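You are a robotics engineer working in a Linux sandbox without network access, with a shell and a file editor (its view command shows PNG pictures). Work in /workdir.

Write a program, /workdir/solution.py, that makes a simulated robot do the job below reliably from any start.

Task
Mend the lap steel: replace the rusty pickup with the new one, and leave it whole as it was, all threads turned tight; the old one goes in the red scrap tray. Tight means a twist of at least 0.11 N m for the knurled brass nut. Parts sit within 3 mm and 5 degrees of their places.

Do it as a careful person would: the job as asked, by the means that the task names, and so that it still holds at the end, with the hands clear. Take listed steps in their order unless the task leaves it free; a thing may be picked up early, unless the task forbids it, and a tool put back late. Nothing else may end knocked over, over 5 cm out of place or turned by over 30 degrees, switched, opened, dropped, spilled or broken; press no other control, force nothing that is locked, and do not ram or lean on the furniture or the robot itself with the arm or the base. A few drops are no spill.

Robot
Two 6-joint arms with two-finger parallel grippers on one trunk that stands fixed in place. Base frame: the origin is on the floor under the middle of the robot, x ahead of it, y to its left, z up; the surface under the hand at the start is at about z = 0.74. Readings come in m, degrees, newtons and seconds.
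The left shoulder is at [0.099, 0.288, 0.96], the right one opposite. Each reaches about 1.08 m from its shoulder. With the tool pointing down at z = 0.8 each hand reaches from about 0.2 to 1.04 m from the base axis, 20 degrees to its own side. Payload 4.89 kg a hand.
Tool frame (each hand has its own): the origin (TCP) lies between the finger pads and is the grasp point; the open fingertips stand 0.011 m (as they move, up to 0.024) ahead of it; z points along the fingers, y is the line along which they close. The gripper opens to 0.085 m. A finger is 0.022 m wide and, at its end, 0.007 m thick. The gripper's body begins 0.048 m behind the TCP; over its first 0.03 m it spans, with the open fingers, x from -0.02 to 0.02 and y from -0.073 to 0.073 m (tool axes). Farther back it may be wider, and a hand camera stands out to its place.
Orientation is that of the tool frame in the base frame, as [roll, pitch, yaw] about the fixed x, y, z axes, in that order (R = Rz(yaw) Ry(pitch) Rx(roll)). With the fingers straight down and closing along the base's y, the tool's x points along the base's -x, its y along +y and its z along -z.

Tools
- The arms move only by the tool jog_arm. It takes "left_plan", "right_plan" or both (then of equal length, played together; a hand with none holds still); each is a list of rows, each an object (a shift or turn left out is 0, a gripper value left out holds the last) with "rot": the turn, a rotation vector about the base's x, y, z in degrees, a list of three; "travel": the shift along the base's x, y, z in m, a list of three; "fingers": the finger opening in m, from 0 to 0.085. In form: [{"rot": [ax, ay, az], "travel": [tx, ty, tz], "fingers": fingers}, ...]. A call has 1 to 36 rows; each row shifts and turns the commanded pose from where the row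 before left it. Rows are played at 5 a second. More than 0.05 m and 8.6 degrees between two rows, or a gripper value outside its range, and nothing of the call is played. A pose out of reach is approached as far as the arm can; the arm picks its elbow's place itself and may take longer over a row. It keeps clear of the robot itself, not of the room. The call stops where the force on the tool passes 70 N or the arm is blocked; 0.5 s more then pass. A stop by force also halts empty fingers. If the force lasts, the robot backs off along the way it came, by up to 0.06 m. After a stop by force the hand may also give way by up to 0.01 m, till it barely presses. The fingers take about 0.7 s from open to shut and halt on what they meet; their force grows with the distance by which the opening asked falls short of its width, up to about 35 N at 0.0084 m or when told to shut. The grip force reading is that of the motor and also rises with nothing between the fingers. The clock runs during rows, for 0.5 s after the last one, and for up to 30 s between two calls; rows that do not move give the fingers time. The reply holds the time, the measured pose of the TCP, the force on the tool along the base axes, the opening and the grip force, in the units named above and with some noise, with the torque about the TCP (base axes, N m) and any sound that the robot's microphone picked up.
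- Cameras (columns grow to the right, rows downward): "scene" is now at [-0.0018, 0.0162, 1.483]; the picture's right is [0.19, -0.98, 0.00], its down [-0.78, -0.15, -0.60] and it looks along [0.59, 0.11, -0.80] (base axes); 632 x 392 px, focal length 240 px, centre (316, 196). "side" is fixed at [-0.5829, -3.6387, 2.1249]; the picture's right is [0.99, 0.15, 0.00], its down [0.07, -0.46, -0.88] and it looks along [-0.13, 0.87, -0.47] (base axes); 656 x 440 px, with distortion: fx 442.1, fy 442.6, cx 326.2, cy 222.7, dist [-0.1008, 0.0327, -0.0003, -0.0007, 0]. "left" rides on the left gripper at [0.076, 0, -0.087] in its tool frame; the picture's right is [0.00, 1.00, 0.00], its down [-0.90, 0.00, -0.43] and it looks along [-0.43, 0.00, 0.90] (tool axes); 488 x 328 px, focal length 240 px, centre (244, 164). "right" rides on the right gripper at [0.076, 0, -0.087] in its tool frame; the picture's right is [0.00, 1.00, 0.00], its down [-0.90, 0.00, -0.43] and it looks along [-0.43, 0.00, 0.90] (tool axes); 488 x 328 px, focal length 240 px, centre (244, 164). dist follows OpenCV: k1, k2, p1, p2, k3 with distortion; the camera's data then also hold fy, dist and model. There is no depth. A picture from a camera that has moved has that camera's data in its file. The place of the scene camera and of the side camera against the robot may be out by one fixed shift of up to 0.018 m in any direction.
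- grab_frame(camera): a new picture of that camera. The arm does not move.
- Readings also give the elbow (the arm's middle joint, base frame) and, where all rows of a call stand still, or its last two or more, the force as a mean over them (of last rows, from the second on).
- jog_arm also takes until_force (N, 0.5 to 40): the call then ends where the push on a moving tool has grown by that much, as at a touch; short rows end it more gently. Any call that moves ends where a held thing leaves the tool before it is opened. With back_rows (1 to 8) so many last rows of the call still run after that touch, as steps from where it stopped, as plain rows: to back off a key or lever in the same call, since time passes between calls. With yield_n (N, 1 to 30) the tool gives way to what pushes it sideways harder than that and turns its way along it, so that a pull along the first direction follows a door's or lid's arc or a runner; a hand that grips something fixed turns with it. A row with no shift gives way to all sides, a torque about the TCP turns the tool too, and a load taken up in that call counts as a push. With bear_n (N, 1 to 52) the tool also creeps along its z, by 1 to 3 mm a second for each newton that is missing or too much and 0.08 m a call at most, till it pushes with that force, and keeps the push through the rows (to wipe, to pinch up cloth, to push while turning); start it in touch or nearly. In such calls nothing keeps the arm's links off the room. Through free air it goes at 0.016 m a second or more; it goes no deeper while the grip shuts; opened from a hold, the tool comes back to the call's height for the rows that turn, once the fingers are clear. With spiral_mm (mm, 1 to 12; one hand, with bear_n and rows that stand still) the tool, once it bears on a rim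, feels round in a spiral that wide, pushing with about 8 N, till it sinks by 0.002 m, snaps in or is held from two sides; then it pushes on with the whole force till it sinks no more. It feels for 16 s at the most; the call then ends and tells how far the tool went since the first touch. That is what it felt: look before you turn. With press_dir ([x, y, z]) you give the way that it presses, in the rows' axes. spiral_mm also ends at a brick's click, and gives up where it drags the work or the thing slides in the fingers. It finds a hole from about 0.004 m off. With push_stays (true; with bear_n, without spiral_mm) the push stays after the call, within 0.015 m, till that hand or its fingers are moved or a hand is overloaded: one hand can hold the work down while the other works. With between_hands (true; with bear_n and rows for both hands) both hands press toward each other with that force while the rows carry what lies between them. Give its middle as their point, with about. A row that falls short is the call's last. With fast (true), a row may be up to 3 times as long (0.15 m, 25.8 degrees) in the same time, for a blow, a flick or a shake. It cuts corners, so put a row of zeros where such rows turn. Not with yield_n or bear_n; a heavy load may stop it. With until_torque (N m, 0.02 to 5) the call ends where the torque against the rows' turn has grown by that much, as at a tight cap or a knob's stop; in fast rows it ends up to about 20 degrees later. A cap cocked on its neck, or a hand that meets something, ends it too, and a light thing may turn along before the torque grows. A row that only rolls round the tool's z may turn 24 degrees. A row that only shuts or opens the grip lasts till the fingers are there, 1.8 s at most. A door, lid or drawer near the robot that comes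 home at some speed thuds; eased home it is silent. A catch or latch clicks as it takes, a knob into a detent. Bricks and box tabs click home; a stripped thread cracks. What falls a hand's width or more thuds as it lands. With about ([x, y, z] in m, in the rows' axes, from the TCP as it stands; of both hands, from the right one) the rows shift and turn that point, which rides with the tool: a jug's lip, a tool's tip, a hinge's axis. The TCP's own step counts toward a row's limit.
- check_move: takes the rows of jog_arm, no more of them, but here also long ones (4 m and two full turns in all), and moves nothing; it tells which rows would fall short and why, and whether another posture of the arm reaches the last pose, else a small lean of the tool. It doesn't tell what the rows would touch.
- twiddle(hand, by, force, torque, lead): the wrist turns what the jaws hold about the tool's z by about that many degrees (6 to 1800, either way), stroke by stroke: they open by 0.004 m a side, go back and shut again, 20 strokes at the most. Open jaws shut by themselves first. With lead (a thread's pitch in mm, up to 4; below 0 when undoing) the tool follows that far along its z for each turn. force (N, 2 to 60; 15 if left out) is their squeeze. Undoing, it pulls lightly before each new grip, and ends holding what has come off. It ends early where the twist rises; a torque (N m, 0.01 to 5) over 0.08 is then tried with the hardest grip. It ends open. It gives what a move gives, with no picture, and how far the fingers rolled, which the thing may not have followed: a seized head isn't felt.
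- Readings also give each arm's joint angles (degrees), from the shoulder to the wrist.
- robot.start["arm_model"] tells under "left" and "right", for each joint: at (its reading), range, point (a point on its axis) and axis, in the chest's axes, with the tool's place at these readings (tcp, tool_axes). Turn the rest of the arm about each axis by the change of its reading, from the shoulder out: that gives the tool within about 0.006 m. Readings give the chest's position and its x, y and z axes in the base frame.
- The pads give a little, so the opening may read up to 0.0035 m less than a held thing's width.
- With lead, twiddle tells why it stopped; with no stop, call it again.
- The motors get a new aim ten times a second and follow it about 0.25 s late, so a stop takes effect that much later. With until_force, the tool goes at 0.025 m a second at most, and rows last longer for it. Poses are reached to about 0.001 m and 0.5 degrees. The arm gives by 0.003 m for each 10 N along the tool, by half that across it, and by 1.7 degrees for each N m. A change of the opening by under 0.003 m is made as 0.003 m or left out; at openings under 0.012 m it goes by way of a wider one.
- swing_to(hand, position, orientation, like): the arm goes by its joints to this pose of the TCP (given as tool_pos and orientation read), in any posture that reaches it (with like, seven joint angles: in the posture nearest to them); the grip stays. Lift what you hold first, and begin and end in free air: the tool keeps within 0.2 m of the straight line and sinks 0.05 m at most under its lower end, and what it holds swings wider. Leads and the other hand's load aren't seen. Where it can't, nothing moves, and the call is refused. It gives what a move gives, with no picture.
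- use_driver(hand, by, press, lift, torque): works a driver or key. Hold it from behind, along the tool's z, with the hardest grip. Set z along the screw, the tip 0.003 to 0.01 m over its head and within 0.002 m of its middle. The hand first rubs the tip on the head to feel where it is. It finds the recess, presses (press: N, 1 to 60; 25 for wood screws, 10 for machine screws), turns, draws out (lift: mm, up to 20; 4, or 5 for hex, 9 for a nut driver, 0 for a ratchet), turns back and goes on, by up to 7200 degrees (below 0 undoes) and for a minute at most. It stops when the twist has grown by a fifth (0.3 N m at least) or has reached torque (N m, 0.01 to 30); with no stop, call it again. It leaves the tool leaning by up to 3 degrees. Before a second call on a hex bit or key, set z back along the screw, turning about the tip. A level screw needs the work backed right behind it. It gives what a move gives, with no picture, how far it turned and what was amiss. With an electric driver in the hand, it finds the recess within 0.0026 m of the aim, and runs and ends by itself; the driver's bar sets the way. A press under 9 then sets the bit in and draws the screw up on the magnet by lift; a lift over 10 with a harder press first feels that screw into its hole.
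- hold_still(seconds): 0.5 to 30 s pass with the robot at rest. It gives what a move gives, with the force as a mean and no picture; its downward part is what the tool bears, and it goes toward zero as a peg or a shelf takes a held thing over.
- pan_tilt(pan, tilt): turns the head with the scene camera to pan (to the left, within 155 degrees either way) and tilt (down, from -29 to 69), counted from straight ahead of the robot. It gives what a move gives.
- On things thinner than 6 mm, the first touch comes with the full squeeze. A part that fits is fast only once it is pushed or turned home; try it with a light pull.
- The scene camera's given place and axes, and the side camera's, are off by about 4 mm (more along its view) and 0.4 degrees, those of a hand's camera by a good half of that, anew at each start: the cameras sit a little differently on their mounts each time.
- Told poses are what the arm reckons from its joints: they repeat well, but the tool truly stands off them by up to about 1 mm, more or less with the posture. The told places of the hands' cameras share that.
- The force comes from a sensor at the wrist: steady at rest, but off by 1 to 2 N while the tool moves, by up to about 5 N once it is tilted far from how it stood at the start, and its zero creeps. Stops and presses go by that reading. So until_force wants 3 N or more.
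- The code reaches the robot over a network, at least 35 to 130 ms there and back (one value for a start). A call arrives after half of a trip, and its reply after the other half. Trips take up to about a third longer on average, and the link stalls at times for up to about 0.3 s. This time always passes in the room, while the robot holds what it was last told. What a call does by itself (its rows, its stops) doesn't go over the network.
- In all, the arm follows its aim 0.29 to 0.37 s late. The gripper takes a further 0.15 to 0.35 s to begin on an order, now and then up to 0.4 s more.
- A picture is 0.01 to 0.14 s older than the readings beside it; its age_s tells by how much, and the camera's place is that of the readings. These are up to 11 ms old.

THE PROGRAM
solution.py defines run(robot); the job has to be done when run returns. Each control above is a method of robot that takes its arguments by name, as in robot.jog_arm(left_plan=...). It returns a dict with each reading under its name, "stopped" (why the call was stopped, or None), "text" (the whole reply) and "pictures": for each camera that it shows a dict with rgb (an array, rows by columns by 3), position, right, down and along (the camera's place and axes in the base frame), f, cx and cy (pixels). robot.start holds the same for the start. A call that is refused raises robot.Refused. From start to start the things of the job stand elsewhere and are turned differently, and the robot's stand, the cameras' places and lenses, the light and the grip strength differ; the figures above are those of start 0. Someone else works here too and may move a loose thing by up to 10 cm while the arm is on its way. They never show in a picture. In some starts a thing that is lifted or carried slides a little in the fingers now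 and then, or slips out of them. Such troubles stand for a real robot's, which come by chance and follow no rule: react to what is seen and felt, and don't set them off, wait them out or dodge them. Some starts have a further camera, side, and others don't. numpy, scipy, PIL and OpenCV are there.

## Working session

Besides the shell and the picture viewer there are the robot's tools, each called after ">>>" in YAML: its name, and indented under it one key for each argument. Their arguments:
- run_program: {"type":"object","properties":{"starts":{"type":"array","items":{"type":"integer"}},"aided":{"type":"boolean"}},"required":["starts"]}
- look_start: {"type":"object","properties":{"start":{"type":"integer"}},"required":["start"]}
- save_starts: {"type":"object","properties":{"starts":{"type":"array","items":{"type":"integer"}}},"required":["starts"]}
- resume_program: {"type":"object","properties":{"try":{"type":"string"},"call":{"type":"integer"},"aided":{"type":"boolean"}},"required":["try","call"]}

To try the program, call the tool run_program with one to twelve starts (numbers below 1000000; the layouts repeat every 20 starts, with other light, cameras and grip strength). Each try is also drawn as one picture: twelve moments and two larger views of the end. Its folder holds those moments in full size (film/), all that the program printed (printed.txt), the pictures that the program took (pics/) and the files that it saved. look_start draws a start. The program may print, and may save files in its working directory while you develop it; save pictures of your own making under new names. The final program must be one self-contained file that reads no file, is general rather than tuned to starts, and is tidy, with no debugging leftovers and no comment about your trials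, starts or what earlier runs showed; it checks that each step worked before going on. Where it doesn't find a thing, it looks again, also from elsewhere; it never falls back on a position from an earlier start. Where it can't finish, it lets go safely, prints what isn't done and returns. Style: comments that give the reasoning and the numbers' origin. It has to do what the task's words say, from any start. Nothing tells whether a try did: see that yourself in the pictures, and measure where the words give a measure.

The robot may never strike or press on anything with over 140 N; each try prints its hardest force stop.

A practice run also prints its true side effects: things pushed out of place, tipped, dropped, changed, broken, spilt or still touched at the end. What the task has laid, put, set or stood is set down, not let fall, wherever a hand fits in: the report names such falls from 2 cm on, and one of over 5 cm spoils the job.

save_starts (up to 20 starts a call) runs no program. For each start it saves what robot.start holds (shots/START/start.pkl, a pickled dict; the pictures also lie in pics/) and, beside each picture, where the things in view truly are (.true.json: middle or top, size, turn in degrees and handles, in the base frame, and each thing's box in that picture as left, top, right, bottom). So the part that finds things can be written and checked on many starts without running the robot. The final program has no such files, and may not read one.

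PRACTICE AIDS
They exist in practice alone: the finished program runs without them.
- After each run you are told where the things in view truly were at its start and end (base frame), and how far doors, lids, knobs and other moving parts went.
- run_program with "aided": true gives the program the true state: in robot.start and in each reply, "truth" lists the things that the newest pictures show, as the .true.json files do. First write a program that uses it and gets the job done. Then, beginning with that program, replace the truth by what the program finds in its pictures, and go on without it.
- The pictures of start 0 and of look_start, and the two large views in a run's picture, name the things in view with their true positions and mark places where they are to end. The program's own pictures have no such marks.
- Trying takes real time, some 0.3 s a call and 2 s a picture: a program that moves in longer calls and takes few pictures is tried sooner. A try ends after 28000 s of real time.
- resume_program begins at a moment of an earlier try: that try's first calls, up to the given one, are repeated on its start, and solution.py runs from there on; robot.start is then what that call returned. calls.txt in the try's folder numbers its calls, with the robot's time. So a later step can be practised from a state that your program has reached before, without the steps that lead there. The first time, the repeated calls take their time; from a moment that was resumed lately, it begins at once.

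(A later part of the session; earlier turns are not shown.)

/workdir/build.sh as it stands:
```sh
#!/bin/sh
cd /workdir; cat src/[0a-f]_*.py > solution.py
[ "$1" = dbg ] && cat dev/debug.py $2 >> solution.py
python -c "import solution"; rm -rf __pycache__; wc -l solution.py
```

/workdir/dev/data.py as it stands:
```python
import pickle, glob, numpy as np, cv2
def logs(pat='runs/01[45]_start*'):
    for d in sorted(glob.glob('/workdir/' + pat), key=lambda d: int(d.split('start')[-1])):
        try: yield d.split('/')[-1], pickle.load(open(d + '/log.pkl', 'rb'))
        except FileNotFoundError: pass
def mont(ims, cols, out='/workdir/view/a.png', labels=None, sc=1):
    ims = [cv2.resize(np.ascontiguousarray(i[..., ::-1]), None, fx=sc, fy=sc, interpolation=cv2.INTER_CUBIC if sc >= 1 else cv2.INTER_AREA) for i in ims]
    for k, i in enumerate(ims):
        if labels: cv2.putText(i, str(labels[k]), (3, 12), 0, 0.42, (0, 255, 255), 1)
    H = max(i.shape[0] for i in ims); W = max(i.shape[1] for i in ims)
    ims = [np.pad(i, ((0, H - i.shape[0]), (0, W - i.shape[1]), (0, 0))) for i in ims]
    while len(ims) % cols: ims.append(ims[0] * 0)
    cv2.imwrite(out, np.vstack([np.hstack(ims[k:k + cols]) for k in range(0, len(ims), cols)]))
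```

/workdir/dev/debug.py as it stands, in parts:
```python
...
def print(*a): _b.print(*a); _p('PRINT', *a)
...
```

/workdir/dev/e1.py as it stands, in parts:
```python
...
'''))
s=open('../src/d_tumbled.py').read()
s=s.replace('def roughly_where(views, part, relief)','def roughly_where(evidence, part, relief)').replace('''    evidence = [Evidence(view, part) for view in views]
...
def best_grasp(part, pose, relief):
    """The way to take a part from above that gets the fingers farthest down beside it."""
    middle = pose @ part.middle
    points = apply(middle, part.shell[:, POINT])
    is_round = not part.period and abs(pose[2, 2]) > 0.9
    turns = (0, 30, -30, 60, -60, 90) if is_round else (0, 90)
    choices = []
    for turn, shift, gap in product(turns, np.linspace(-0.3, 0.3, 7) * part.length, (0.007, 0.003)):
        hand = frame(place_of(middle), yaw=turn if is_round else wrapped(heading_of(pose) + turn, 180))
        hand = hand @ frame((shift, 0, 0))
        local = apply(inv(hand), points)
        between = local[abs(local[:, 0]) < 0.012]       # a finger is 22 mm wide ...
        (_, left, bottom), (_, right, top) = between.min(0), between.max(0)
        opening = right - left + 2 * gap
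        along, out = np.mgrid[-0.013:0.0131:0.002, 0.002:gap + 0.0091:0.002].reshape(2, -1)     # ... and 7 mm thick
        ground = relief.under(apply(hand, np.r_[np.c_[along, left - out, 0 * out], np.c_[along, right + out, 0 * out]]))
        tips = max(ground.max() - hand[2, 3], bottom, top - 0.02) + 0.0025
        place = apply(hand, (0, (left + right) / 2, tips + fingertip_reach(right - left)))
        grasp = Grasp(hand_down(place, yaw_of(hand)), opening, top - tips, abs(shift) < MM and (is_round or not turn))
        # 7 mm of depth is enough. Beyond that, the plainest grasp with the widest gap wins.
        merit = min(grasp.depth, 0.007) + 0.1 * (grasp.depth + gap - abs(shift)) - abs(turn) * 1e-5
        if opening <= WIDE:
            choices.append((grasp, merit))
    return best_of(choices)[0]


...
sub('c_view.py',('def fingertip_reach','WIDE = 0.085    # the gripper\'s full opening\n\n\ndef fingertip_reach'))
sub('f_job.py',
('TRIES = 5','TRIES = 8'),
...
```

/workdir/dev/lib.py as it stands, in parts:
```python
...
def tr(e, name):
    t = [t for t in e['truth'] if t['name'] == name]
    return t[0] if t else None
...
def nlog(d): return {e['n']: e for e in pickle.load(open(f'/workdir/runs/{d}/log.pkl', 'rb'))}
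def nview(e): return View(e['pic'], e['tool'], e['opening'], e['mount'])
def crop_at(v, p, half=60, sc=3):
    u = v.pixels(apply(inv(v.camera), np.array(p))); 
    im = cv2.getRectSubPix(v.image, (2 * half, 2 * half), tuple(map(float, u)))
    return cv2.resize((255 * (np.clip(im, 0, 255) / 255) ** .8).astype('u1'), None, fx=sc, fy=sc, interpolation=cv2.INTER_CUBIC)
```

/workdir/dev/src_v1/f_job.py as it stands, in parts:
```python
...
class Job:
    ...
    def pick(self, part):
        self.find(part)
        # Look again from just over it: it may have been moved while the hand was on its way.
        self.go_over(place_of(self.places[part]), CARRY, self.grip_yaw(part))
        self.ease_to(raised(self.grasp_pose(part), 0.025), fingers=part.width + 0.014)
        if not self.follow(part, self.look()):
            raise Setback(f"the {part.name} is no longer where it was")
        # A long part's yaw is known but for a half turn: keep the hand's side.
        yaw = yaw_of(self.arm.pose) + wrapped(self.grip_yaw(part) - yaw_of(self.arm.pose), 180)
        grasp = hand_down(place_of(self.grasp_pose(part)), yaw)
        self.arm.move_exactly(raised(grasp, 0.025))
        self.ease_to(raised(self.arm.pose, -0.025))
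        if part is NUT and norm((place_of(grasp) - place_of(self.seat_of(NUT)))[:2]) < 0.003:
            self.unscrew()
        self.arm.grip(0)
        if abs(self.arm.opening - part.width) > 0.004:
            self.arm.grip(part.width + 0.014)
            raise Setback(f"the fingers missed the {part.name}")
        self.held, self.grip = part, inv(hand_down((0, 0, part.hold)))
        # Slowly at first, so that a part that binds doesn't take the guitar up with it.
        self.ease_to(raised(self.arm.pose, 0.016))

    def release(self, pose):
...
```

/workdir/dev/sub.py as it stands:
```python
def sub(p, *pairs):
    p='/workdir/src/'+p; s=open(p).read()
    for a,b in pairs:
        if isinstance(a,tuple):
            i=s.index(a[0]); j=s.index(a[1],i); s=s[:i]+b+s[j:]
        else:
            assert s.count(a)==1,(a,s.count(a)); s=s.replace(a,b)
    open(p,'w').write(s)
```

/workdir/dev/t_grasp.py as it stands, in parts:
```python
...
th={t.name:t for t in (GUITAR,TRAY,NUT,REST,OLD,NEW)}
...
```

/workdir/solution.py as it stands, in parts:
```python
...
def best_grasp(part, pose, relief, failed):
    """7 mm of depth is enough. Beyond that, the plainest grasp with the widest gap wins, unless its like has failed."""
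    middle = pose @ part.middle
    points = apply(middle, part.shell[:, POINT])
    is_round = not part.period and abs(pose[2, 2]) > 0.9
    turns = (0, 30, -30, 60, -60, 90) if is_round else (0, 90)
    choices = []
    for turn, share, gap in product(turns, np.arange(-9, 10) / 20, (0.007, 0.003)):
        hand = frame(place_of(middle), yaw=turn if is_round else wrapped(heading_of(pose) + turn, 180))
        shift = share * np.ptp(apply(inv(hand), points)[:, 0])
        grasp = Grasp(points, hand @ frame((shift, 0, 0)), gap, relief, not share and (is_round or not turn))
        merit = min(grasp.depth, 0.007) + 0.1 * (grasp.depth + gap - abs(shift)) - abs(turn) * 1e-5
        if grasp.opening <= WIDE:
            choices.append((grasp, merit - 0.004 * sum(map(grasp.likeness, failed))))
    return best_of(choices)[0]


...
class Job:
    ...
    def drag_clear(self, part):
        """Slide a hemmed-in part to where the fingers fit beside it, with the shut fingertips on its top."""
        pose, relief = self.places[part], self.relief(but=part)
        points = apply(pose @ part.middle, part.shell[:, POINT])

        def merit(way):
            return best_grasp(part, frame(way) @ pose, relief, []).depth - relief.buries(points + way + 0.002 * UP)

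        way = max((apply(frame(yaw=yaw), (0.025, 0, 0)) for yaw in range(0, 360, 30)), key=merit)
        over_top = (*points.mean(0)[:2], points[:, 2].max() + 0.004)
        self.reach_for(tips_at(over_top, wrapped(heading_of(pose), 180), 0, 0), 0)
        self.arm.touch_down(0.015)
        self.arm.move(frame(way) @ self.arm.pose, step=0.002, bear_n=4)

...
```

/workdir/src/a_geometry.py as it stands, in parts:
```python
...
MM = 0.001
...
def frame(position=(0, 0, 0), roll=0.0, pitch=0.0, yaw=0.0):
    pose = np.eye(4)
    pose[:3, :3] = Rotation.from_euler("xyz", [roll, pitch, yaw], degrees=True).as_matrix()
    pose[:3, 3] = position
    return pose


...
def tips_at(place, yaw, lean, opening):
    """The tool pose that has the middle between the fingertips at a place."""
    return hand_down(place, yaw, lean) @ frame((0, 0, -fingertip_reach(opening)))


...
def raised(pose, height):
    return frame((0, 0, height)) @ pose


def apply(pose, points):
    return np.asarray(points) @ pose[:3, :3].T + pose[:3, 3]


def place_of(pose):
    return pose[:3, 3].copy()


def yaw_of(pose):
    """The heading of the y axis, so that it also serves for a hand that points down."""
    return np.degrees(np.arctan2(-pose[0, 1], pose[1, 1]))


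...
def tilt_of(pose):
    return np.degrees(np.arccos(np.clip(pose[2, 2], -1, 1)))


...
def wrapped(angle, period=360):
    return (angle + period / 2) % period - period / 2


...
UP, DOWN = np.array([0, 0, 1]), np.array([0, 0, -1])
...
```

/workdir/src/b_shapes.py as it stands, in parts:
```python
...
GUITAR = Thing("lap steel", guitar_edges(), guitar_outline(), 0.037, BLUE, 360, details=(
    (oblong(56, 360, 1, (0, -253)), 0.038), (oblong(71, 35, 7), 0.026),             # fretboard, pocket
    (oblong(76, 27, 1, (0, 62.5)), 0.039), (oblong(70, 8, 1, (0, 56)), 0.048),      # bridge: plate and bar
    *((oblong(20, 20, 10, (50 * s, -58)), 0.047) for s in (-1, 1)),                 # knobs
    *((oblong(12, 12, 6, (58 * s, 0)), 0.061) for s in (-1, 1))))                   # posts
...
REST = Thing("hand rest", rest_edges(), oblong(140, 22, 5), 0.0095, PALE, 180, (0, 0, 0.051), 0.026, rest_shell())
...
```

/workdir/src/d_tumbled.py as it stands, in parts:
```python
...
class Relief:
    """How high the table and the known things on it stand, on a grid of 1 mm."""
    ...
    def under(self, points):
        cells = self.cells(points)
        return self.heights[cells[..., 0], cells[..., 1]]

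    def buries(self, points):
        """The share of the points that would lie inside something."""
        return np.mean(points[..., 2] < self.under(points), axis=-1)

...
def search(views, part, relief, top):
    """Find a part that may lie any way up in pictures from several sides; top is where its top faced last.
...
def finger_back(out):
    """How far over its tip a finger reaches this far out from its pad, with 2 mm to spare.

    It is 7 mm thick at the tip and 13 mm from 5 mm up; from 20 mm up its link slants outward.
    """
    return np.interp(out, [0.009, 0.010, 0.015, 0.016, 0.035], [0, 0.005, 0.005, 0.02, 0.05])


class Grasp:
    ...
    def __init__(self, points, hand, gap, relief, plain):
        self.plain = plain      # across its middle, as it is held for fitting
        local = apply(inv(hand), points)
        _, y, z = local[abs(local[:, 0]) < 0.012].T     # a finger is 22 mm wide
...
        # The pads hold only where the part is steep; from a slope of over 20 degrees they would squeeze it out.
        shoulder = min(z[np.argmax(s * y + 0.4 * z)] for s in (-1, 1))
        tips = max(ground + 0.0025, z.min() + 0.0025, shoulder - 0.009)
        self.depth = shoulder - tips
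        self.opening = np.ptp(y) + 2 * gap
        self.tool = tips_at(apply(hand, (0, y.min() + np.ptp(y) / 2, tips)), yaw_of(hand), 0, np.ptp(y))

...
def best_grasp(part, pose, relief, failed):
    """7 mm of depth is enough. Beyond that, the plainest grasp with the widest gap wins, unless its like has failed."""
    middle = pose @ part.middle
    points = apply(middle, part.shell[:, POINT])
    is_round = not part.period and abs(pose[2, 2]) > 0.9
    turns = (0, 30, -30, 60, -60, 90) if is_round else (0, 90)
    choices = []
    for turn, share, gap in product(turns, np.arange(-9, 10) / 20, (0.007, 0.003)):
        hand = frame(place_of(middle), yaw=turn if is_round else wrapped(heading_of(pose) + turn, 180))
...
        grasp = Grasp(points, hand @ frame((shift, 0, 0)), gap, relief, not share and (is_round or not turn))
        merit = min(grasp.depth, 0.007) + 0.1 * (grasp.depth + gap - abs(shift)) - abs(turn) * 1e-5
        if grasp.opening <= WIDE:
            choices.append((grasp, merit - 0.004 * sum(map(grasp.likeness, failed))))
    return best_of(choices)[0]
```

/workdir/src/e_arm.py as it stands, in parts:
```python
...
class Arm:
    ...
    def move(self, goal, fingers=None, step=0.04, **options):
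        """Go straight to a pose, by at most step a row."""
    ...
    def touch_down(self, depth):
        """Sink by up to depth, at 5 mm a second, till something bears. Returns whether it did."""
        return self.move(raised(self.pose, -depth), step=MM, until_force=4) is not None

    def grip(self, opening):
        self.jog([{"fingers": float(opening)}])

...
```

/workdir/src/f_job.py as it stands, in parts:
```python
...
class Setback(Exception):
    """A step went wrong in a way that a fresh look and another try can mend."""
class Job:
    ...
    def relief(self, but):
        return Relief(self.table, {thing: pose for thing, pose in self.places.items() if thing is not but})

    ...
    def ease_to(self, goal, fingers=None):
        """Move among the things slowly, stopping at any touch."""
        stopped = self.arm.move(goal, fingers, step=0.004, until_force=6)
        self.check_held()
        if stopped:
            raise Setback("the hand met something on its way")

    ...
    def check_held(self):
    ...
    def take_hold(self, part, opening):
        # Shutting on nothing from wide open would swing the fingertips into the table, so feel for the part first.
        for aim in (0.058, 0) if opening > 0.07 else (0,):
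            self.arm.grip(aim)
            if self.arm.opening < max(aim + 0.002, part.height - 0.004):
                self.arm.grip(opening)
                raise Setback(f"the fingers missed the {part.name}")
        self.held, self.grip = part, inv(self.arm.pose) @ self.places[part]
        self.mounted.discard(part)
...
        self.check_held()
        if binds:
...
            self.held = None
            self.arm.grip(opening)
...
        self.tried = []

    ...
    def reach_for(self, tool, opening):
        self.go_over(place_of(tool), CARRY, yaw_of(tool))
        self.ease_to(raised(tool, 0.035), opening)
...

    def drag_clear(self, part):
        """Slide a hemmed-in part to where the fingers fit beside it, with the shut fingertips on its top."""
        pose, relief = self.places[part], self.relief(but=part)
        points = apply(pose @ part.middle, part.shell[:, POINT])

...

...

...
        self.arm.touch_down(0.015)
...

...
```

View /workdir/view/a.png

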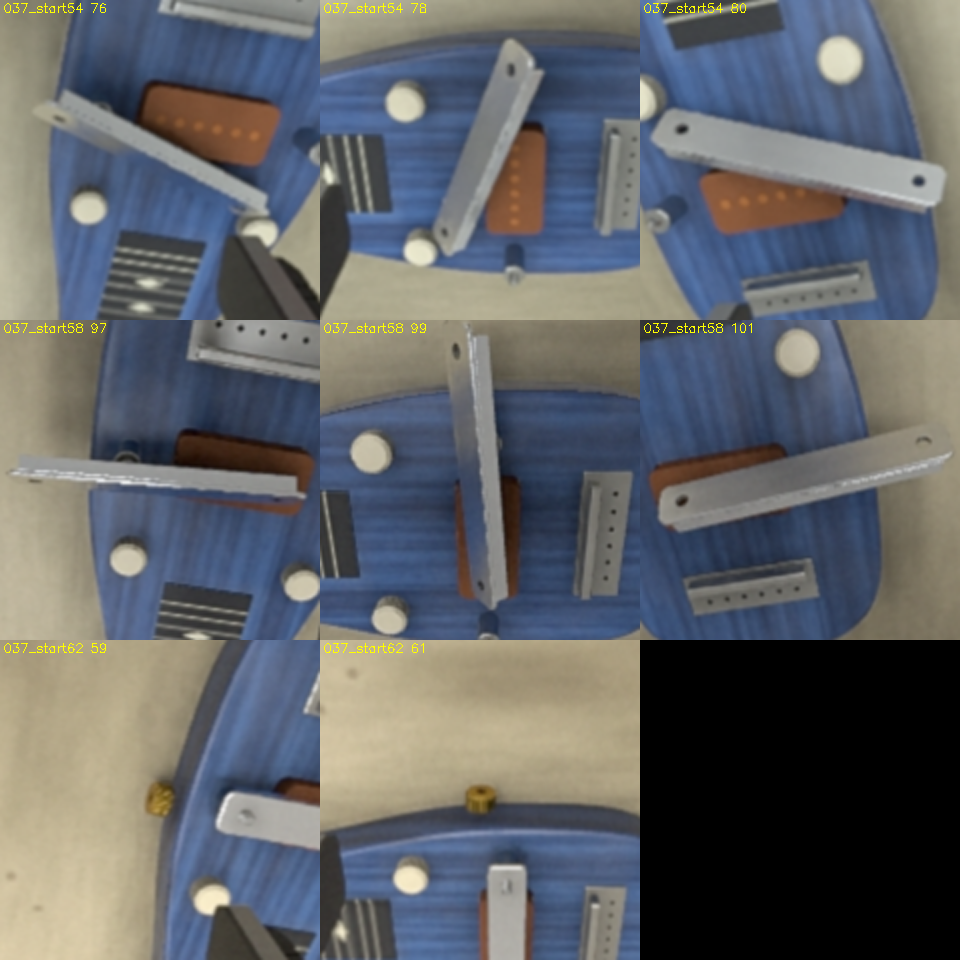

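```bash
cd /workdir/dev && grep -n "def take_hold" -A16 ../src/f_job.py | head -20; cat > p.py <<'E'
from sub import sub
sub('d_tumbled.py',
(('        along, out = np.mgrid', '        # The pads hold only'),
'''        # What stands between the fingers counts too: they would grip it along with the part.
        along, across = np.mgrid[-0.013:0.0131:0.002, y.min() - 0.04:y.max() + 0.04:MM].reshape(2, -1)
        out = np.maximum(y.min() - across, across - y.max()) - gap
        ground = np.max(relief.under(apply(hand, np.c_[along, across, 0 * out])) - finger_back(out)) - hand[2, 3]
'''),
('''        shift = share * np.ptp(apply(inv(hand), points)[:, 0])
''','''        shift = share * max(np.ptp(apply(inv(hand), points)[:, 0]), 0.022)     # along the part, or along the pads
'''))
sub('f_job.py',
('''        # Slowly at first, so that a part that binds doesn't take the guitar up with it.
        self.ease_to(raised(self.arm.pose, 0.016))
''','''        # Lift slowly at first, and let go of a part that binds: at 12 N it would take the guitar up with it.
        start = self.arm.pose
        binds = self.arm.move(raised(start, 0.016), step=0.004, until_force=6)
        self.check_held()
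        if binds:
            self.arm.move(start, step=0.004)
            self.held = None
            self.arm.grip(opening)
            raise Setback(f"the {part.name} doesn't come free")
'''),
(('''        def merit(way):
            return best_grasp''', '''        self.arm.touch_down(0.015)'''),
'''        def way_to(yaw):
            return apply(frame(yaw=yaw), (0.025, 0, 0))

        def merit(yaw):
            return sum(best_grasp(part, frame(shift) @ pose, relief, []).depth - relief.buries(points + shift + MM * UP)
                       for shift in np.outer((0.4, 0.7, 1), way_to(yaw)))

        yaw = max(range(0, 360, 30), key=merit)
        # The fingers stand 7 mm toward the free side, clear of what hems it in.
        over_top = (*(points.mean(0) + 0.3 * way_to(yaw))[:2], points[:, 2].max() + 0.004)
        self.reach_for(tips_at(over_top, wrapped(yaw, 180), 0, 0), 0)
'''),
('self.arm.move(frame(way) @ self.arm.pose, step=0.002, bear_n=4)','self.arm.move(frame(way_to(yaw)) @ self.arm.pose, step=0.002, bear_n=4)'))
E
python p.py && sed -i "s/for run,n,part in (.*/for run,n,part in (('030_start18',275,REST),('030_start16',232,NEW),('030_start13',91,REST),('030_start12',150,REST),('037_start54',98,REST),('037_start62',72,NUT),('035_start47',330,OLD)):/" t_grasp.py && cat >> t_grasp.py <<'E'
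for run,n,P in (('037_start54',80,None),('037_start58',101,None)):
    L=nlog(run); es=[L[k] for k in (n-4,n-2,n)]; e=es[-1]
    R=Relief(.74,{th[k]:Q for k,Q in e['places'].items() if k!=REST.name})
    P,q=search([nview(x) for x in es],REST,R,UP); F=[]; print(run,tilt_of(P),q)
    for k in range(3):
        g=best_grasp(REST,P,R,F); F.append(g)
        print('  ',apply(inv(e['places'][GUITAR.name]),place_of(g.tool))*1000, round(yaw_of(g.tool)), round(g.opening*1000), round(g.depth*1000,1), g.plain)
E
python t_grasp.py
```

```text
287:    def take_hold(self, part, opening):
288-        # Shutting on nothing from wide open would swing the fingertips into the table, so feel for the part first.
289-        for aim in (0.058, 0) if opening > 0.07 else (0,):
290-            self.arm.grip(aim)
291-            if self.arm.opening < max(aim + 0.002, part.height - 0.004):
292-                self.arm.grip(opening)
293-                raise Setback(f"the fingers missed the {part.name}")
294-        self.held, self.grip = part, inv(self.arm.pose) @ self.places[part]
295-        self.mounted.discard(part)
296-        # Slowly at first, so that a part that binds doesn't take the guitar up with it.
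297-        self.ease_to(raised(self.arm.pose, 0.016))
298-        self.tried = []
299-
300-    def release(self, pose):
301-        part, self.held = self.held, None
302-        self.places[part] = pose
303-        self.arm.grip(part.width + 0.012)
030_start18 [-191.39  -61.75   -0.06] 3.533937051855248 0.00012017906600161218
   [-13.97  -0.86  26.81] 4 36 6.9 False 0.03
   [27.95  1.73 26.81] 4 28 6.9 False 0.02
   [-34.93  -2.16  26.81] 4 36 6.9 False 0.02
   [48.91  3.02 26.81] 4 36 6.9 False 0.02
030_start16 [-66.89 137.81   0.18] 58.79108094391076 0.000441400149412542
   [ 1.81  2.99 36.19] 59 40 8.5 False 0.02
   [ 0.    0.   28.44] -31 84 9.0 False 0.02
   [14.51 23.95 35.7 ] 59 48 9.0 False 0.02
   [-13.09   7.93  28.44] -31 84 9.0 False 0.02
030_start13 [-46.45  31.68  45.34] 0.8293745471977884 178.81835936963196
   [-48.99  -0.61  16.87] 1 36 7.0 False 0.02
   [-34.99  -0.41  18.37] 1 36 5.6 False 0.02
   [-62.98  -0.81  16.87] 1 36 7.0 False 0.02
   [-34.99  -0.41  18.37] 1 36 5.6 False 0.03
030_start12 [-40.92 -30.78  36.36] -16.642843335782388 2.095686225300419
   [-46.99  13.87  27.33] -17 36 6.0 False 0.02
   [-60.41  17.88  26.35] -17 36 7.0 False 0.03
   [ 60.32 -18.21  28.33] -17 28 4.9 False 0.03
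   [-46.99  13.87  27.33] -17 36 6.0 False 0.03
037_start54 [-179.93    1.04    2.  ] -4.910585021293819 10.028925016669861
   [-0.05 -0.83 24.9 ] -5 37 6.7 True 0.04
   [-20.98   0.97  24.9 ] -5 37 6.8 False 0.03
   [20.87 -2.62 24.9 ] -5 37 6.6 False 0.02
   [-41.9    2.77  24.9 ] -5 37 6.8 False 0.03
037_start62 [-91.17 -15.57   9.88] 86.19732938453949 89.99999999999999
   [-2.69  0.18 17.39] -4 34 9.0 False 0.03
   [-4.89  0.32 17.39] -4 34 9.0 False 0.03
   [-2.69  0.18 17.39] -4 34 9.0 False 0.03
   [-4.89  0.32 17.39] -4 34 9.0 False 0.03
035_start47 [ 70.83 182.33   3.93] 2.333867838322159 0.0
   [ 0.   0.  48.7] 2 48 -4.0 True 0.06
   [ 0.    0.   41.44] -88 84 -4.0 False 0.03
   [-24.48  -1.    48.7 ] 2 48 -4.0 False 0.03
   [24.48  1.   48.7 ] 2 48 -4.0 False 0.03
brass nut [ 0.   0.  26.9] 0 34 7.5 True
hand rest [ 0.    0.   26.73] 0 36 7.0 True
rusty pickup [ 0.   0.  36.7] 0 48 8.0 True
new pickup [ 0.   0.  35.7] -65 48 9.0 True
037_start54 52.03738048773507 0.9083333333333332
   [-29.33 -15.11  74.32] -20 35 2.9 False
   [-35.89 -12.69  74.31] -20 35 2.9 False
   [-16.21 -19.95  74.32] -20 35 1.2 False
037_start58 57.828880547327024 0.8694444444444445
   [-34.78  -3.69  75.9 ] 5 34 2.8 False
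   [-13.82  -2.04  75.44] 5 34 2.8 False
   [-83.68  -7.52  77.05] 5 34 2.8 False
```

```bash
cd /workdir && ./build.sh dbg dev/exp_torture.py; awk 'length>120{print FILENAME": "FNR}' src/*.py
```

```text
1550 solution.py
```

>>> run_program:
  starts: [54,62,58,47,64,65,67,68]
  aided: true

```text
start 54: the program ran to its end; ended at 1521 s after 701 calls; force stops 0; side effects: none; picture: runs/038_start54/film.png
truly, at the start (base frame, m): new pickup middle [0.503, 0.232, 0.751], turned -166.0 degrees; hand rest middle [0.575, 0.05, 0.796], turned -90.0 degrees; knurled brass nut middle [0.517, 0.05, 0.806], turned -90.0 degrees; rusty pickup middle [0.575, 0.05, 0.777], turned -90.0 degrees; scrap top [0.655, 0.275, 0.744], turned -90.0 degrees; lap steel guitar middle [0.575, -0.161, 0.774], turned -90.0 degrees; red scrap tray middle [0.655, 0.275, 0.754], turned -90.0 degrees; leaflet middle [0.867, 0.081, 0.873], turned -92.0 degrees
truly, at the end (base frame, m): new pickup middle [0.573, 0.05, 0.777], turned 90.0 degrees; hand rest middle [0.574, 0.049, 0.796], turned -90.0 degrees; knurled brass nut middle [0.516, 0.05, 0.806], turned -131.0 degrees; rusty pickup middle [0.657, 0.277, 0.755], turned 87.0 degrees; scrap top [0.656, 0.277, 0.744], turned -90.0 degrees; lap steel guitar middle [0.574, -0.161, 0.774], turned -90.0 degrees; red scrap tray middle [0.656, 0.277, 0.754], turned -90.0 degrees; leaflet middle [0.867, 0.081, 0.873], turned -92.0 degrees; yellow plug middle [0.461, -0.701, 0.746], turned -90.0 degrees; yellow lead middle [0.33, -0.728, 0.743]; yellow plug middle [0.461, -0.755, 0.746], turned -90.0 degrees
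the rusty pickup is no longer where it was.
The lap steel is mended, and the rusty pickup lies in the scrap tray.

start 62: the program ran to its end; ended at 1503 s after 653 calls; force stops 0; side effects: none; picture: runs/038_start62/film.png
truly, at the start (base frame, m): new pickup middle [0.463, 0.233, 0.751], turned -166.0 degrees; hand rest middle [0.625, 0.05, 0.796], turned -90.0 degrees; knurled brass nut middle [0.567, 0.05, 0.806], turned -90.0 degrees; rusty pickup middle [0.625, 0.05, 0.777], turned -90.0 degrees; scrap top [0.705, 0.275, 0.744], turned -90.0 degrees; lap steel guitar middle [0.625, -0.161, 0.774], turned -90.0 degrees; red scrap tray middle [0.705, 0.275, 0.754], turned -90.0 degrees; leaflet middle [0.886, -0.051, 0.873], turned -84.0 degrees
truly, at the end (base frame, m): new pickup middle [0.625, 0.05, 0.777], turned -90.0 degrees; hand rest middle [0.623, 0.05, 0.796], turned -90.0 degrees; knurled brass nut middle [0.566, 0.05, 0.806], turned -14.0 degrees; rusty pickup middle [0.706, 0.275, 0.755], turned 87.0 degrees; scrap top [0.705, 0.275, 0.744], turned -90.0 degrees; lap steel guitar middle [0.624, -0.161, 0.774], turned -90.0 degrees; red scrap tray middle [0.705, 0.275, 0.754], turned -90.0 degrees; leaflet middle [0.886, -0.051, 0.873], turned -84.0 degrees; yellow plug middle [0.511, -0.701, 0.746], turned -90.0 degrees; yellow lead middle [0.38, -0.728, 0.743]
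the hand rest is no longer where it was.
the nut slides down over the stud, so it is upside down.
The lap steel is mended, and the rusty pickup lies in the scrap tray.

start 58: the program ran to its end; ended at 1108 s after 489 calls; force stops 0; side effects: none; picture: runs/038_start58/film.png
truly, at the start (base frame, m): new pickup middle [0.547, 0.256, 0.751], turned -62.0 degrees; hand rest middle [0.675, 0.05, 0.796], turned -90.0 degrees; knurled brass nut middle [0.617, 0.05, 0.806], turned -90.0 degrees; rusty pickup middle [0.675, 0.05, 0.777], turned -90.0 degrees; scrap top [0.755, 0.275, 0.744], turned -90.0 degrees; lap steel guitar middle [0.675, -0.161, 0.774], turned -90.0 degrees; red scrap tray middle [0.755, 0.275, 0.754], turned -90.0 degrees
truly, at the end (base frame, m): new pickup middle [0.674, 0.05, 0.777], turned 90.0 degrees; hand rest middle [0.674, 0.05, 0.796], turned -90.0 degrees; knurled brass nut middle [0.616, 0.05, 0.806], turned -99.0 degrees; rusty pickup middle [0.756, 0.275, 0.755], turned -93.0 degrees; scrap top [0.755, 0.275, 0.744], turned -90.0 degrees; lap steel guitar middle [0.674, -0.161, 0.774], turned -90.0 degrees; red scrap tray middle [0.755, 0.275, 0.754], turned -90.0 degrees; leaflet middle [0.973, -0.125, 0.873], turned -90.0 degrees; yellow lead middle [0.43, -0.728, 0.743]; yellow plug middle [0.561, -0.701, 0.746], turned -90.0 degrees
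The lap steel is mended, and the rusty pickup lies in the scrap tray.

start 47: the program ran to its end; ended at 1267 s after 565 calls; force stops 0; side effects: none; picture: runs/038_start47/film.png
truly, at the start (base frame, m): new pickup middle [0.449, 0.067, 0.751], turned 89.0 degrees; hand rest middle [0.675, 0.05, 0.796], turned -90.0 degrees; knurled brass nut middle [0.617, 0.05, 0.806], turned -90.0 degrees; rusty pickup middle [0.675, 0.05, 0.777], turned -90.0 degrees; scrap top [0.755, 0.275, 0.744], turned -90.0 degrees; lap steel guitar middle [0.675, -0.161, 0.774], turned -90.0 degrees; leaflet middle [0.898, -0.128, 0.873], turned -90.0 degrees; red scrap tray middle [0.755, 0.275, 0.754], turned -90.0 degrees
truly, at the end (base frame, m): new pickup middle [0.674, 0.05, 0.777], turned 90.0 degrees; hand rest middle [0.674, 0.05, 0.796], turned -90.0 degrees; knurled brass nut middle [0.616, 0.05, 0.806], turned -162.0 degrees; rusty pickup middle [0.756, 0.275, 0.755], turned -90.0 degrees; scrap top [0.755, 0.275, 0.744], turned -90.0 degrees; lap steel guitar middle [0.674, -0.161, 0.774], turned -90.0 degrees; red scrap tray middle [0.755, 0.275, 0.754], turned -90.0 degrees; leaflet middle [0.898, -0.128, 0.873], turned -90.0 degrees; yellow lead middle [0.43, -0.728, 0.743]; yellow plug middle [0.561, -0.701, 0.746], turned -90.0 degrees
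the hand rest is no longer where it was.
The lap steel is mended, and the rusty pickup lies in the scrap tray.

start 64: the program ran to its end; ended at 1223 s after 519 calls; force stops 0; side effects: none; picture: runs/038_start64/film.png
truly, at the start (base frame, m): new pickup middle [0.511, 0.177, 0.751], turned -16.0 degrees; hand rest middle [0.675, 0.1, 0.796], turned -90.0 degrees; knurled brass nut middle [0.617, 0.1, 0.806], turned -90.0 degrees; rusty pickup middle [0.675, 0.1, 0.777], turned -90.0 degrees; scrap top [0.755, 0.325, 0.744], turned -90.0 degrees; lap steel guitar middle [0.675, -0.111, 0.774], turned -90.0 degrees; red scrap tray middle [0.755, 0.325, 0.754], turned -90.0 degrees; leaflet middle [0.963, -0.072, 0.873], turned -93.0 degrees
truly, at the end (base frame, m): new pickup middle [0.674, 0.1, 0.777], turned 90.0 degrees; hand rest middle [0.674, 0.1, 0.796], turned -90.0 degrees; knurled brass nut middle [0.616, 0.1, 0.806], turned -56.0 degrees; rusty pickup middle [0.759, 0.333, 0.755], turned -93.0 degrees; scrap top [0.757, 0.334, 0.744], turned -92.0 degrees; lap steel guitar middle [0.674, -0.111, 0.774], turned -90.0 degrees; red scrap tray middle [0.757, 0.334, 0.754], turned -92.0 degrees; leaflet middle [0.963, -0.072, 0.873], turned -93.0 degrees; yellow lead middle [0.43, -0.678, 0.743]; yellow plug middle [0.561, -0.651, 0.746], turned -90.0 degrees; yellow plug middle [0.561, -0.705, 0.746], turned -90.0 degrees
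the fingers missed the rusty pickup.
The lap steel is mended, and the rusty pickup lies in the scrap tray.

start 65: the program ran to its end; ended at 870 s after 379 calls; force stops 0; side effects: none; picture: runs/038_start65/film.png
truly, at the start (base frame, m): new pickup middle [0.356, -0.004, 0.751], turned -167.0 degrees; hand rest middle [0.575, 0.05, 0.796], turned -90.0 degrees; knurled brass nut middle [0.517, 0.05, 0.806], turned -90.0 degrees; rusty pickup middle [0.575, 0.05, 0.777], turned -90.0 degrees; scrap top [0.655, 0.275, 0.744], turned -90.0 degrees; lap steel guitar middle [0.575, -0.161, 0.774], turned -90.0 degrees; red scrap tray middle [0.655, 0.275, 0.754], turned -90.0 degrees; leaflet middle [0.833, -0.12, 0.873], turned -98.0 degrees
truly, at the end (base frame, m): new pickup middle [0.574, 0.051, 0.777], turned -90.0 degrees; hand rest middle [0.574, 0.05, 0.796], turned -90.0 degrees; knurled brass nut middle [0.516, 0.05, 0.806], turned -108.0 degrees; rusty pickup middle [0.655, 0.275, 0.755], turned -93.0 degrees; scrap top [0.655, 0.275, 0.744], turned -90.0 degrees; lap steel guitar middle [0.574, -0.161, 0.774], turned -90.0 degrees; red scrap tray middle [0.655, 0.275, 0.754], turned -90.0 degrees; leaflet middle [0.833, -0.12, 0.873], turned -98.0 degrees; yellow plug middle [0.461, -0.701, 0.746], turned -90.0 degrees; yellow lead middle [0.33, -0.728, 0.743]; yellow plug middle [0.461, -0.755, 0.746], turned -90.0 degrees
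The lap steel is mended, and the rusty pickup lies in the scrap tray.

start 67: the program ran to its end; ended at 976 s after 392 calls; force stops 0; side effects: none; picture: runs/038_start67/film.png
truly, at the start (base frame, m): new pickup middle [0.449, 0.067, 0.751], turned 89.0 degrees; hand rest middle [0.675, 0.05, 0.796], turned -90.0 degrees; knurled brass nut middle [0.617, 0.05, 0.806], turned -90.0 degrees; rusty pickup middle [0.675, 0.05, 0.777], turned -90.0 degrees; scrap top [0.755, 0.275, 0.744], turned -90.0 degrees; lap steel guitar middle [0.675, -0.161, 0.774], turned -90.0 degrees; leaflet middle [0.898, -0.128, 0.873], turned -90.0 degrees; red scrap tray middle [0.755, 0.275, 0.754], turned -90.0 degrees
truly, at the end (base frame, m): new pickup middle [0.674, 0.05, 0.777], turned 90.0 degrees; hand rest middle [0.674, 0.05, 0.796], turned -90.0 degrees; knurled brass nut middle [0.616, 0.05, 0.806], turned -7.0 degrees; rusty pickup middle [0.755, 0.274, 0.755], turned -93.0 degrees; scrap top [0.755, 0.275, 0.744], turned -90.0 degrees; lap steel guitar middle [0.674, -0.161, 0.774], turned -90.0 degrees; red scrap tray middle [0.755, 0.275, 0.754], turned -90.0 degrees; leaflet middle [0.898, -0.128, 0.873], turned -90.0 degrees; yellow lead middle [0.43, -0.728, 0.743]; yellow plug middle [0.561, -0.701, 0.746], turned -90.0 degrees
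the brass nut is no longer where it was.
The lap steel is mended, and the rusty pickup lies in the scrap tray.

start 68: the program ran to its end; ended at 822 s after 337 calls; force stops 0; side effects: none; picture: runs/038_start68/film.png
truly, at the start (base frame, m): new pickup middle [0.423, 0.121, 0.751], turned -110.0 degrees; hand rest middle [0.575, 0.05, 0.796], turned -90.0 degrees; knurled brass nut middle [0.517, 0.05, 0.806], turned -90.0 degrees; rusty pickup middle [0.575, 0.05, 0.777], turned -90.0 degrees; scrap top [0.655, 0.275, 0.744], turned -90.0 degrees; red scrap tray middle [0.655, 0.275, 0.754], turned -90.0 degrees; lap steel guitar middle [0.575, -0.161, 0.774], turned -90.0 degrees; leaflet middle [0.856, 0.008, 0.873], turned -88.0 degrees
truly, at the end (base frame, m): new pickup middle [0.573, 0.05, 0.777], turned -90.0 degrees; hand rest middle [0.573, 0.05, 0.796], turned -90.0 degrees; knurled brass nut middle [0.516, 0.05, 0.806], turned -65.0 degrees; rusty pickup middle [0.654, 0.275, 0.755], turned -93.0 degrees; scrap top [0.655, 0.275, 0.744], turned -90.0 degrees; lap steel guitar middle [0.574, -0.161, 0.774], turned -90.0 degrees; red scrap tray middle [0.655, 0.275, 0.754], turned -90.0 degrees; leaflet middle [0.856, 0.008, 0.873], turned -88.0 degrees; yellow plug middle [0.461, -0.701, 0.746], turned -90.0 degrees; yellow lead middle [0.33, -0.728, 0.743]; yellow plug middle [0.461, -0.755, 0.746], turned -90.0 degrees
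the brass nut is no longer where it was.
The lap steel is mended, and the rusty pickup lies in the scrap tray.
```

```bash
cd /workdir; python dev/tort.py 038
```

```text
== 038_start47 (0° q0.81 @-226,18,11) 
  #45 DROP brass (2° q0.96 @-153,-77,4) 
  #94 DROP hand (159° q0.86 @-87,-130,28) lay_out 
  #113 DROP hand (178° q0.76 @-122,-162,4) (180° q0.82 @-122,-162,4) lay_out (180° q0.83 @-179,-199,4) turn_over hand_over (3° q0.98 @-181,-200,4) [#197 the hand rest is no longer where it was.] (4° q0.84 @-252,-132,4) (3° q0.97 @-252,-132,4) 
  #247 DROP rusty (4° q0.95 @1,1,36) 
  #266 DROP rusty (1° q0.98 @77,180,14) drag_clear (1° q0.98 @78,204,14) 
  #330 DROP new (90° q0.97 @-38,33,52) lay_out 
  #348 DROP new (90° q0.98 @-52,39,52) lay_out (1° q0.85 @-180,89,10) 
  #447 DROP brass (88° q0.92 @-38,-2,69) lay_out (1° q1.00 @-180,-94,4) [#550  0.17 N m.] [#563 OK]
== 038_start54 (0° q0.83 @-72,182,11) (179° q0.91 @5,-33,41) drag_clear (180° q0.86 @25,-33,41) lay_out 
  #106 DROP hand (90° q0.83 @-64,-27,47) lay_out 
  #125 DROP hand (154° q0.89 @-90,-19,34) lay_out (179° q0.81 @-160,-6,5) turn_over hand_over (1° q0.92 @-164,-6,5) (1° q0.97 @-159,18,5) 
  #247 DROP rusty (89° q0.92 @59,120,17) drag_clear (90° q0.97 @80,107,17) lay_out 
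  #280 DROP rusty (91° q0.96 @80,108,17) lay_out (90° q0.97 @108,92,17) lay_out (1° q1.00 @-179,-191,11) [#336 the rusty pickup is no longer where it was.] (1° q1.00 @-102,-222,11) (0° q1.00 @-100,-223,11) lay_out (0° q1.00 @-179,-200,11) (1° q0.98 @-33,140,11) lay_out (0° q1.00 @-180,-201,11) 
  #473 DROP new (67° q0.60 @-122,170,11 !!#483 true 180° err [115.8, -100.9, 49.9]) (179° q0.99 @-122,170,11) lay_out (179° q0.97 @-179,-201,11) turn_over 
  #525 DROP new (180° q0.97 @-179,-200,11) turn_over (90° q0.88 @-179,-191,17) lay_out (0° q0.91 @-179,-181,11) [#686  0.29 N m.] [#699 OK]
== 038_start58 (1° q0.87 @-128,206,11) 
  #73 DROP hand (179° q0.85 @-40,-26,41) lay_out 
  #91 DROP hand (179° q0.86 @-44,-28,41) lay_out (180° q0.84 @-179,0,5) turn_over hand_over (3° q0.97 @-180,-1,5) 
  #201 DROP rusty (3° q0.95 @1,1,37) 
  #220 DROP rusty (3° q0.94 @1,1,37) 
  #272 DROP new (0° q0.89 @-106,172,11) 
  #293 DROP new (28° q0.95 @-36,35,53) lay_out (0° q0.82 @-180,100,11) 
  #391 DROP brass (2° q0.99 @-180,-117,5) 
  #412 DROP brass (6° q0.94 @-156,-101,5) [#474  0.23 N m.] [#487 OK]
== 038_start62 (0° q0.87 @-162,183,11) 
  #46 DROP brass (84° q0.92 @-154,-24,10) lay_out (3° q0.92 @-155,-33,5 !!#80 true 180° err [-0.0, -0.3, -0.1]) 
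  #89 DROP brass (6° q0.99 @-161,-52,5 !!#100 true 180° err [-0.4, -0.5, 0.2]) 
  #139 DROP hand (2° q0.86 @0,1,56) 
  #160 DROP hand (158° q0.90 @-100,34,32) lay_out (180° q0.81 @-178,0,5) turn_over hand_over (1° q0.92 @-181,-1,5) [#237 the hand rest is no longer where it was.] (7° q0.83 @-276,31,5) (1° q0.93 @-276,31,5) 
  #291 DROP rusty (179° q0.99 @22,114,47) lay_out (179° q1.00 @-179,0,11) turn_over 
  #335 DROP rusty (179° q1.00 @-173,-2,11) turn_over (90° q0.93 @-172,6,17) lay_out (0° q1.00 @-173,16,11) 
  #429 DROP new (1° q0.83 @-124,142,11) (1° q0.83 @-124,142,11) [#516 the nut slides down over the stud, so it is upsi] lay_out (176° q0.99 @-179,-101,5) turn_over (91° q0.84 @-176,-98,10) lay_out (1° q1.00 @-177,-92,5) [#638  0.24 N m.] [#651 OK]
== 038_start64 (0° q0.86 @-164,77,11) 
  #45 DROP brass (1° q1.00 @-138,-65,5) 
  #67 DROP brass (4° q0.96 @-142,-77,5) 
  #143 DROP rusty (4° q0.93 @0,0,37) 
  #164 DROP rusty (90° q0.99 @38,139,17) lay_out (179° q1.00 @-182,-308,11) turn_over (90° q0.95 @-182,-300,17) [#231 the fingers missed the rusty pickup.] (90° q0.99 @-262,-243,17) lay_out (1° q1.00 @-180,12,11) lay_out (0° q1.00 @-179,-300,11) 
  #327 DROP new (1° q0.89 @-167,79,11) 
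  #346 DROP new (0° q0.91 @-70,34,47) lay_out (0° q0.83 @-180,100,11) 
  #420 DROP hand (4° q0.87 @0,0,56) [#504  0.27 N m.] [#517 OK]
== 038_start65 (1° q0.90 @-219,-54,10) 
  #46 DROP brass (6° q0.94 @-181,101,4) 
  #95 DROP hand (3° q0.98 @-172,-178,4) 
  #115 DROP hand (4° q0.98 @-172,-177,4) 
  #161 DROP rusty (4° q0.92 @0,0,36) 
  #179 DROP rusty (5° q0.93 @1,0,36) 
  #228 DROP new (0° q0.88 @-214,-52,10) 
  #248 DROP new (0° q0.94 @-213,-54,10) [#364  0.30 N m.] [#377 OK]
== 038_start67 (1° q0.90 @-226,16,11) 
  #44 DROP brass (4° q0.98 @-153,-39,5) [#59 the brass nut is no longer where it was.] (2° q0.99 @-224,-47,5) (0° q0.98 @-181,-201,5) 
  #99 DROP brass (1° q0.99 @-176,-116,5) 
  #148 DROP hand (178° q0.89 @-39,-31,41) lay_out 
  #168 DROP hand (179° q0.88 @-131,-204,5) turn_over hand_over (1° q0.94 @-131,-203,5) [#377  0.29 N m.] [#390 OK]
== 038_start68 (1° q0.86 @-152,72,11) 
  #44 DROP brass (2° q0.99 @-155,-81,4) [#59 the brass nut is no longer where it was.] (4° q0.92 @-129,2,4) 
  #80 DROP brass (3° q0.98 @-181,-103,4) 
  #129 DROP hand (1° q0.98 @-161,-180,5) 
  #178 DROP rusty (5° q0.93 @0,1,37) [#322  0.27 N m.] [#335 OK]
```

```bash
cd /workdir/dev; cat > v.py <<'E'
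from lib import *
ims=[];lab=[]
def add(run,n,p,half):
    e=nlog(run)[n]; ims.append(cv2.resize(crop_at(nview(e),p(e),half,4),(330,330),interpolation=cv2.INTER_AREA)); lab.append(f'{run} {n}')
c=lambda name: lambda e: tr(e,name)['centre']
L=nlog('038_start54')
for n in [k for k in L if 484<=k<491 and 'tool' in L[k]][:3]: add('038_start54',n,c('new pickup'),50)
for n in [k for k in L if 18<=k<28 and 'tool' in L[k] and abs(L[k]['tool'][2,3]-.93)<.004][:3]: add('038_start54',n,c('new pickup'),50)
ks=[k for k in L if 476<=k<484 and 'tool' in L[k]][:3]
for n in ks: add('038_start54',n,lambda e: place_of(e['places'][GUITAR.name])+[0,0,.03],75)
mont(ims,3,labels=lab)
E
python v.py; cat ../start0/pics/000_scene.json | head -c 300
```

```text
{"position": [-0.0018, 0.0162, 1.483], "right": [0.1889, -0.982, 0.0], "down": [-0.7832, -0.1507, -0.6032], "along": [0.5924, 0.114, -0.7976], "f": 239.8, "cx": 316.0, "cy": 196.0, "age_s": 0.041}
```

View /workdir/view/a.png

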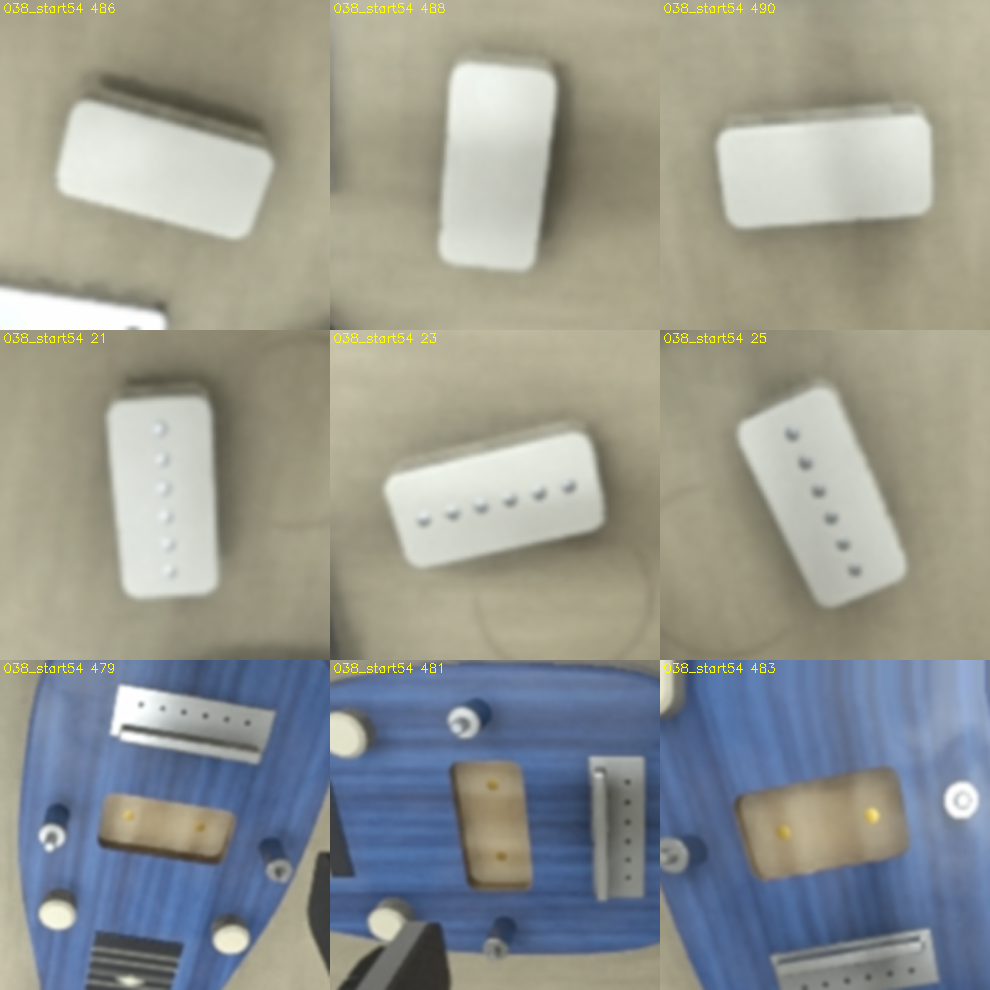

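View /workdir/start0/pics/000_right.png

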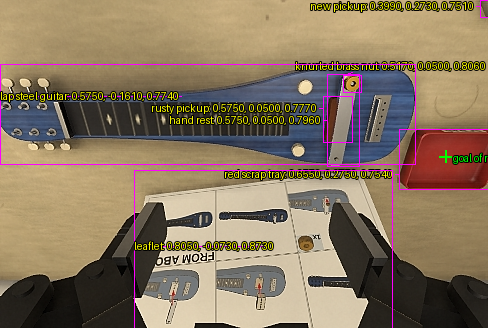

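```bash
cd /workdir && ./build.sh dbg dev/exp_torture.py
```

```text
1550 solution.py
```

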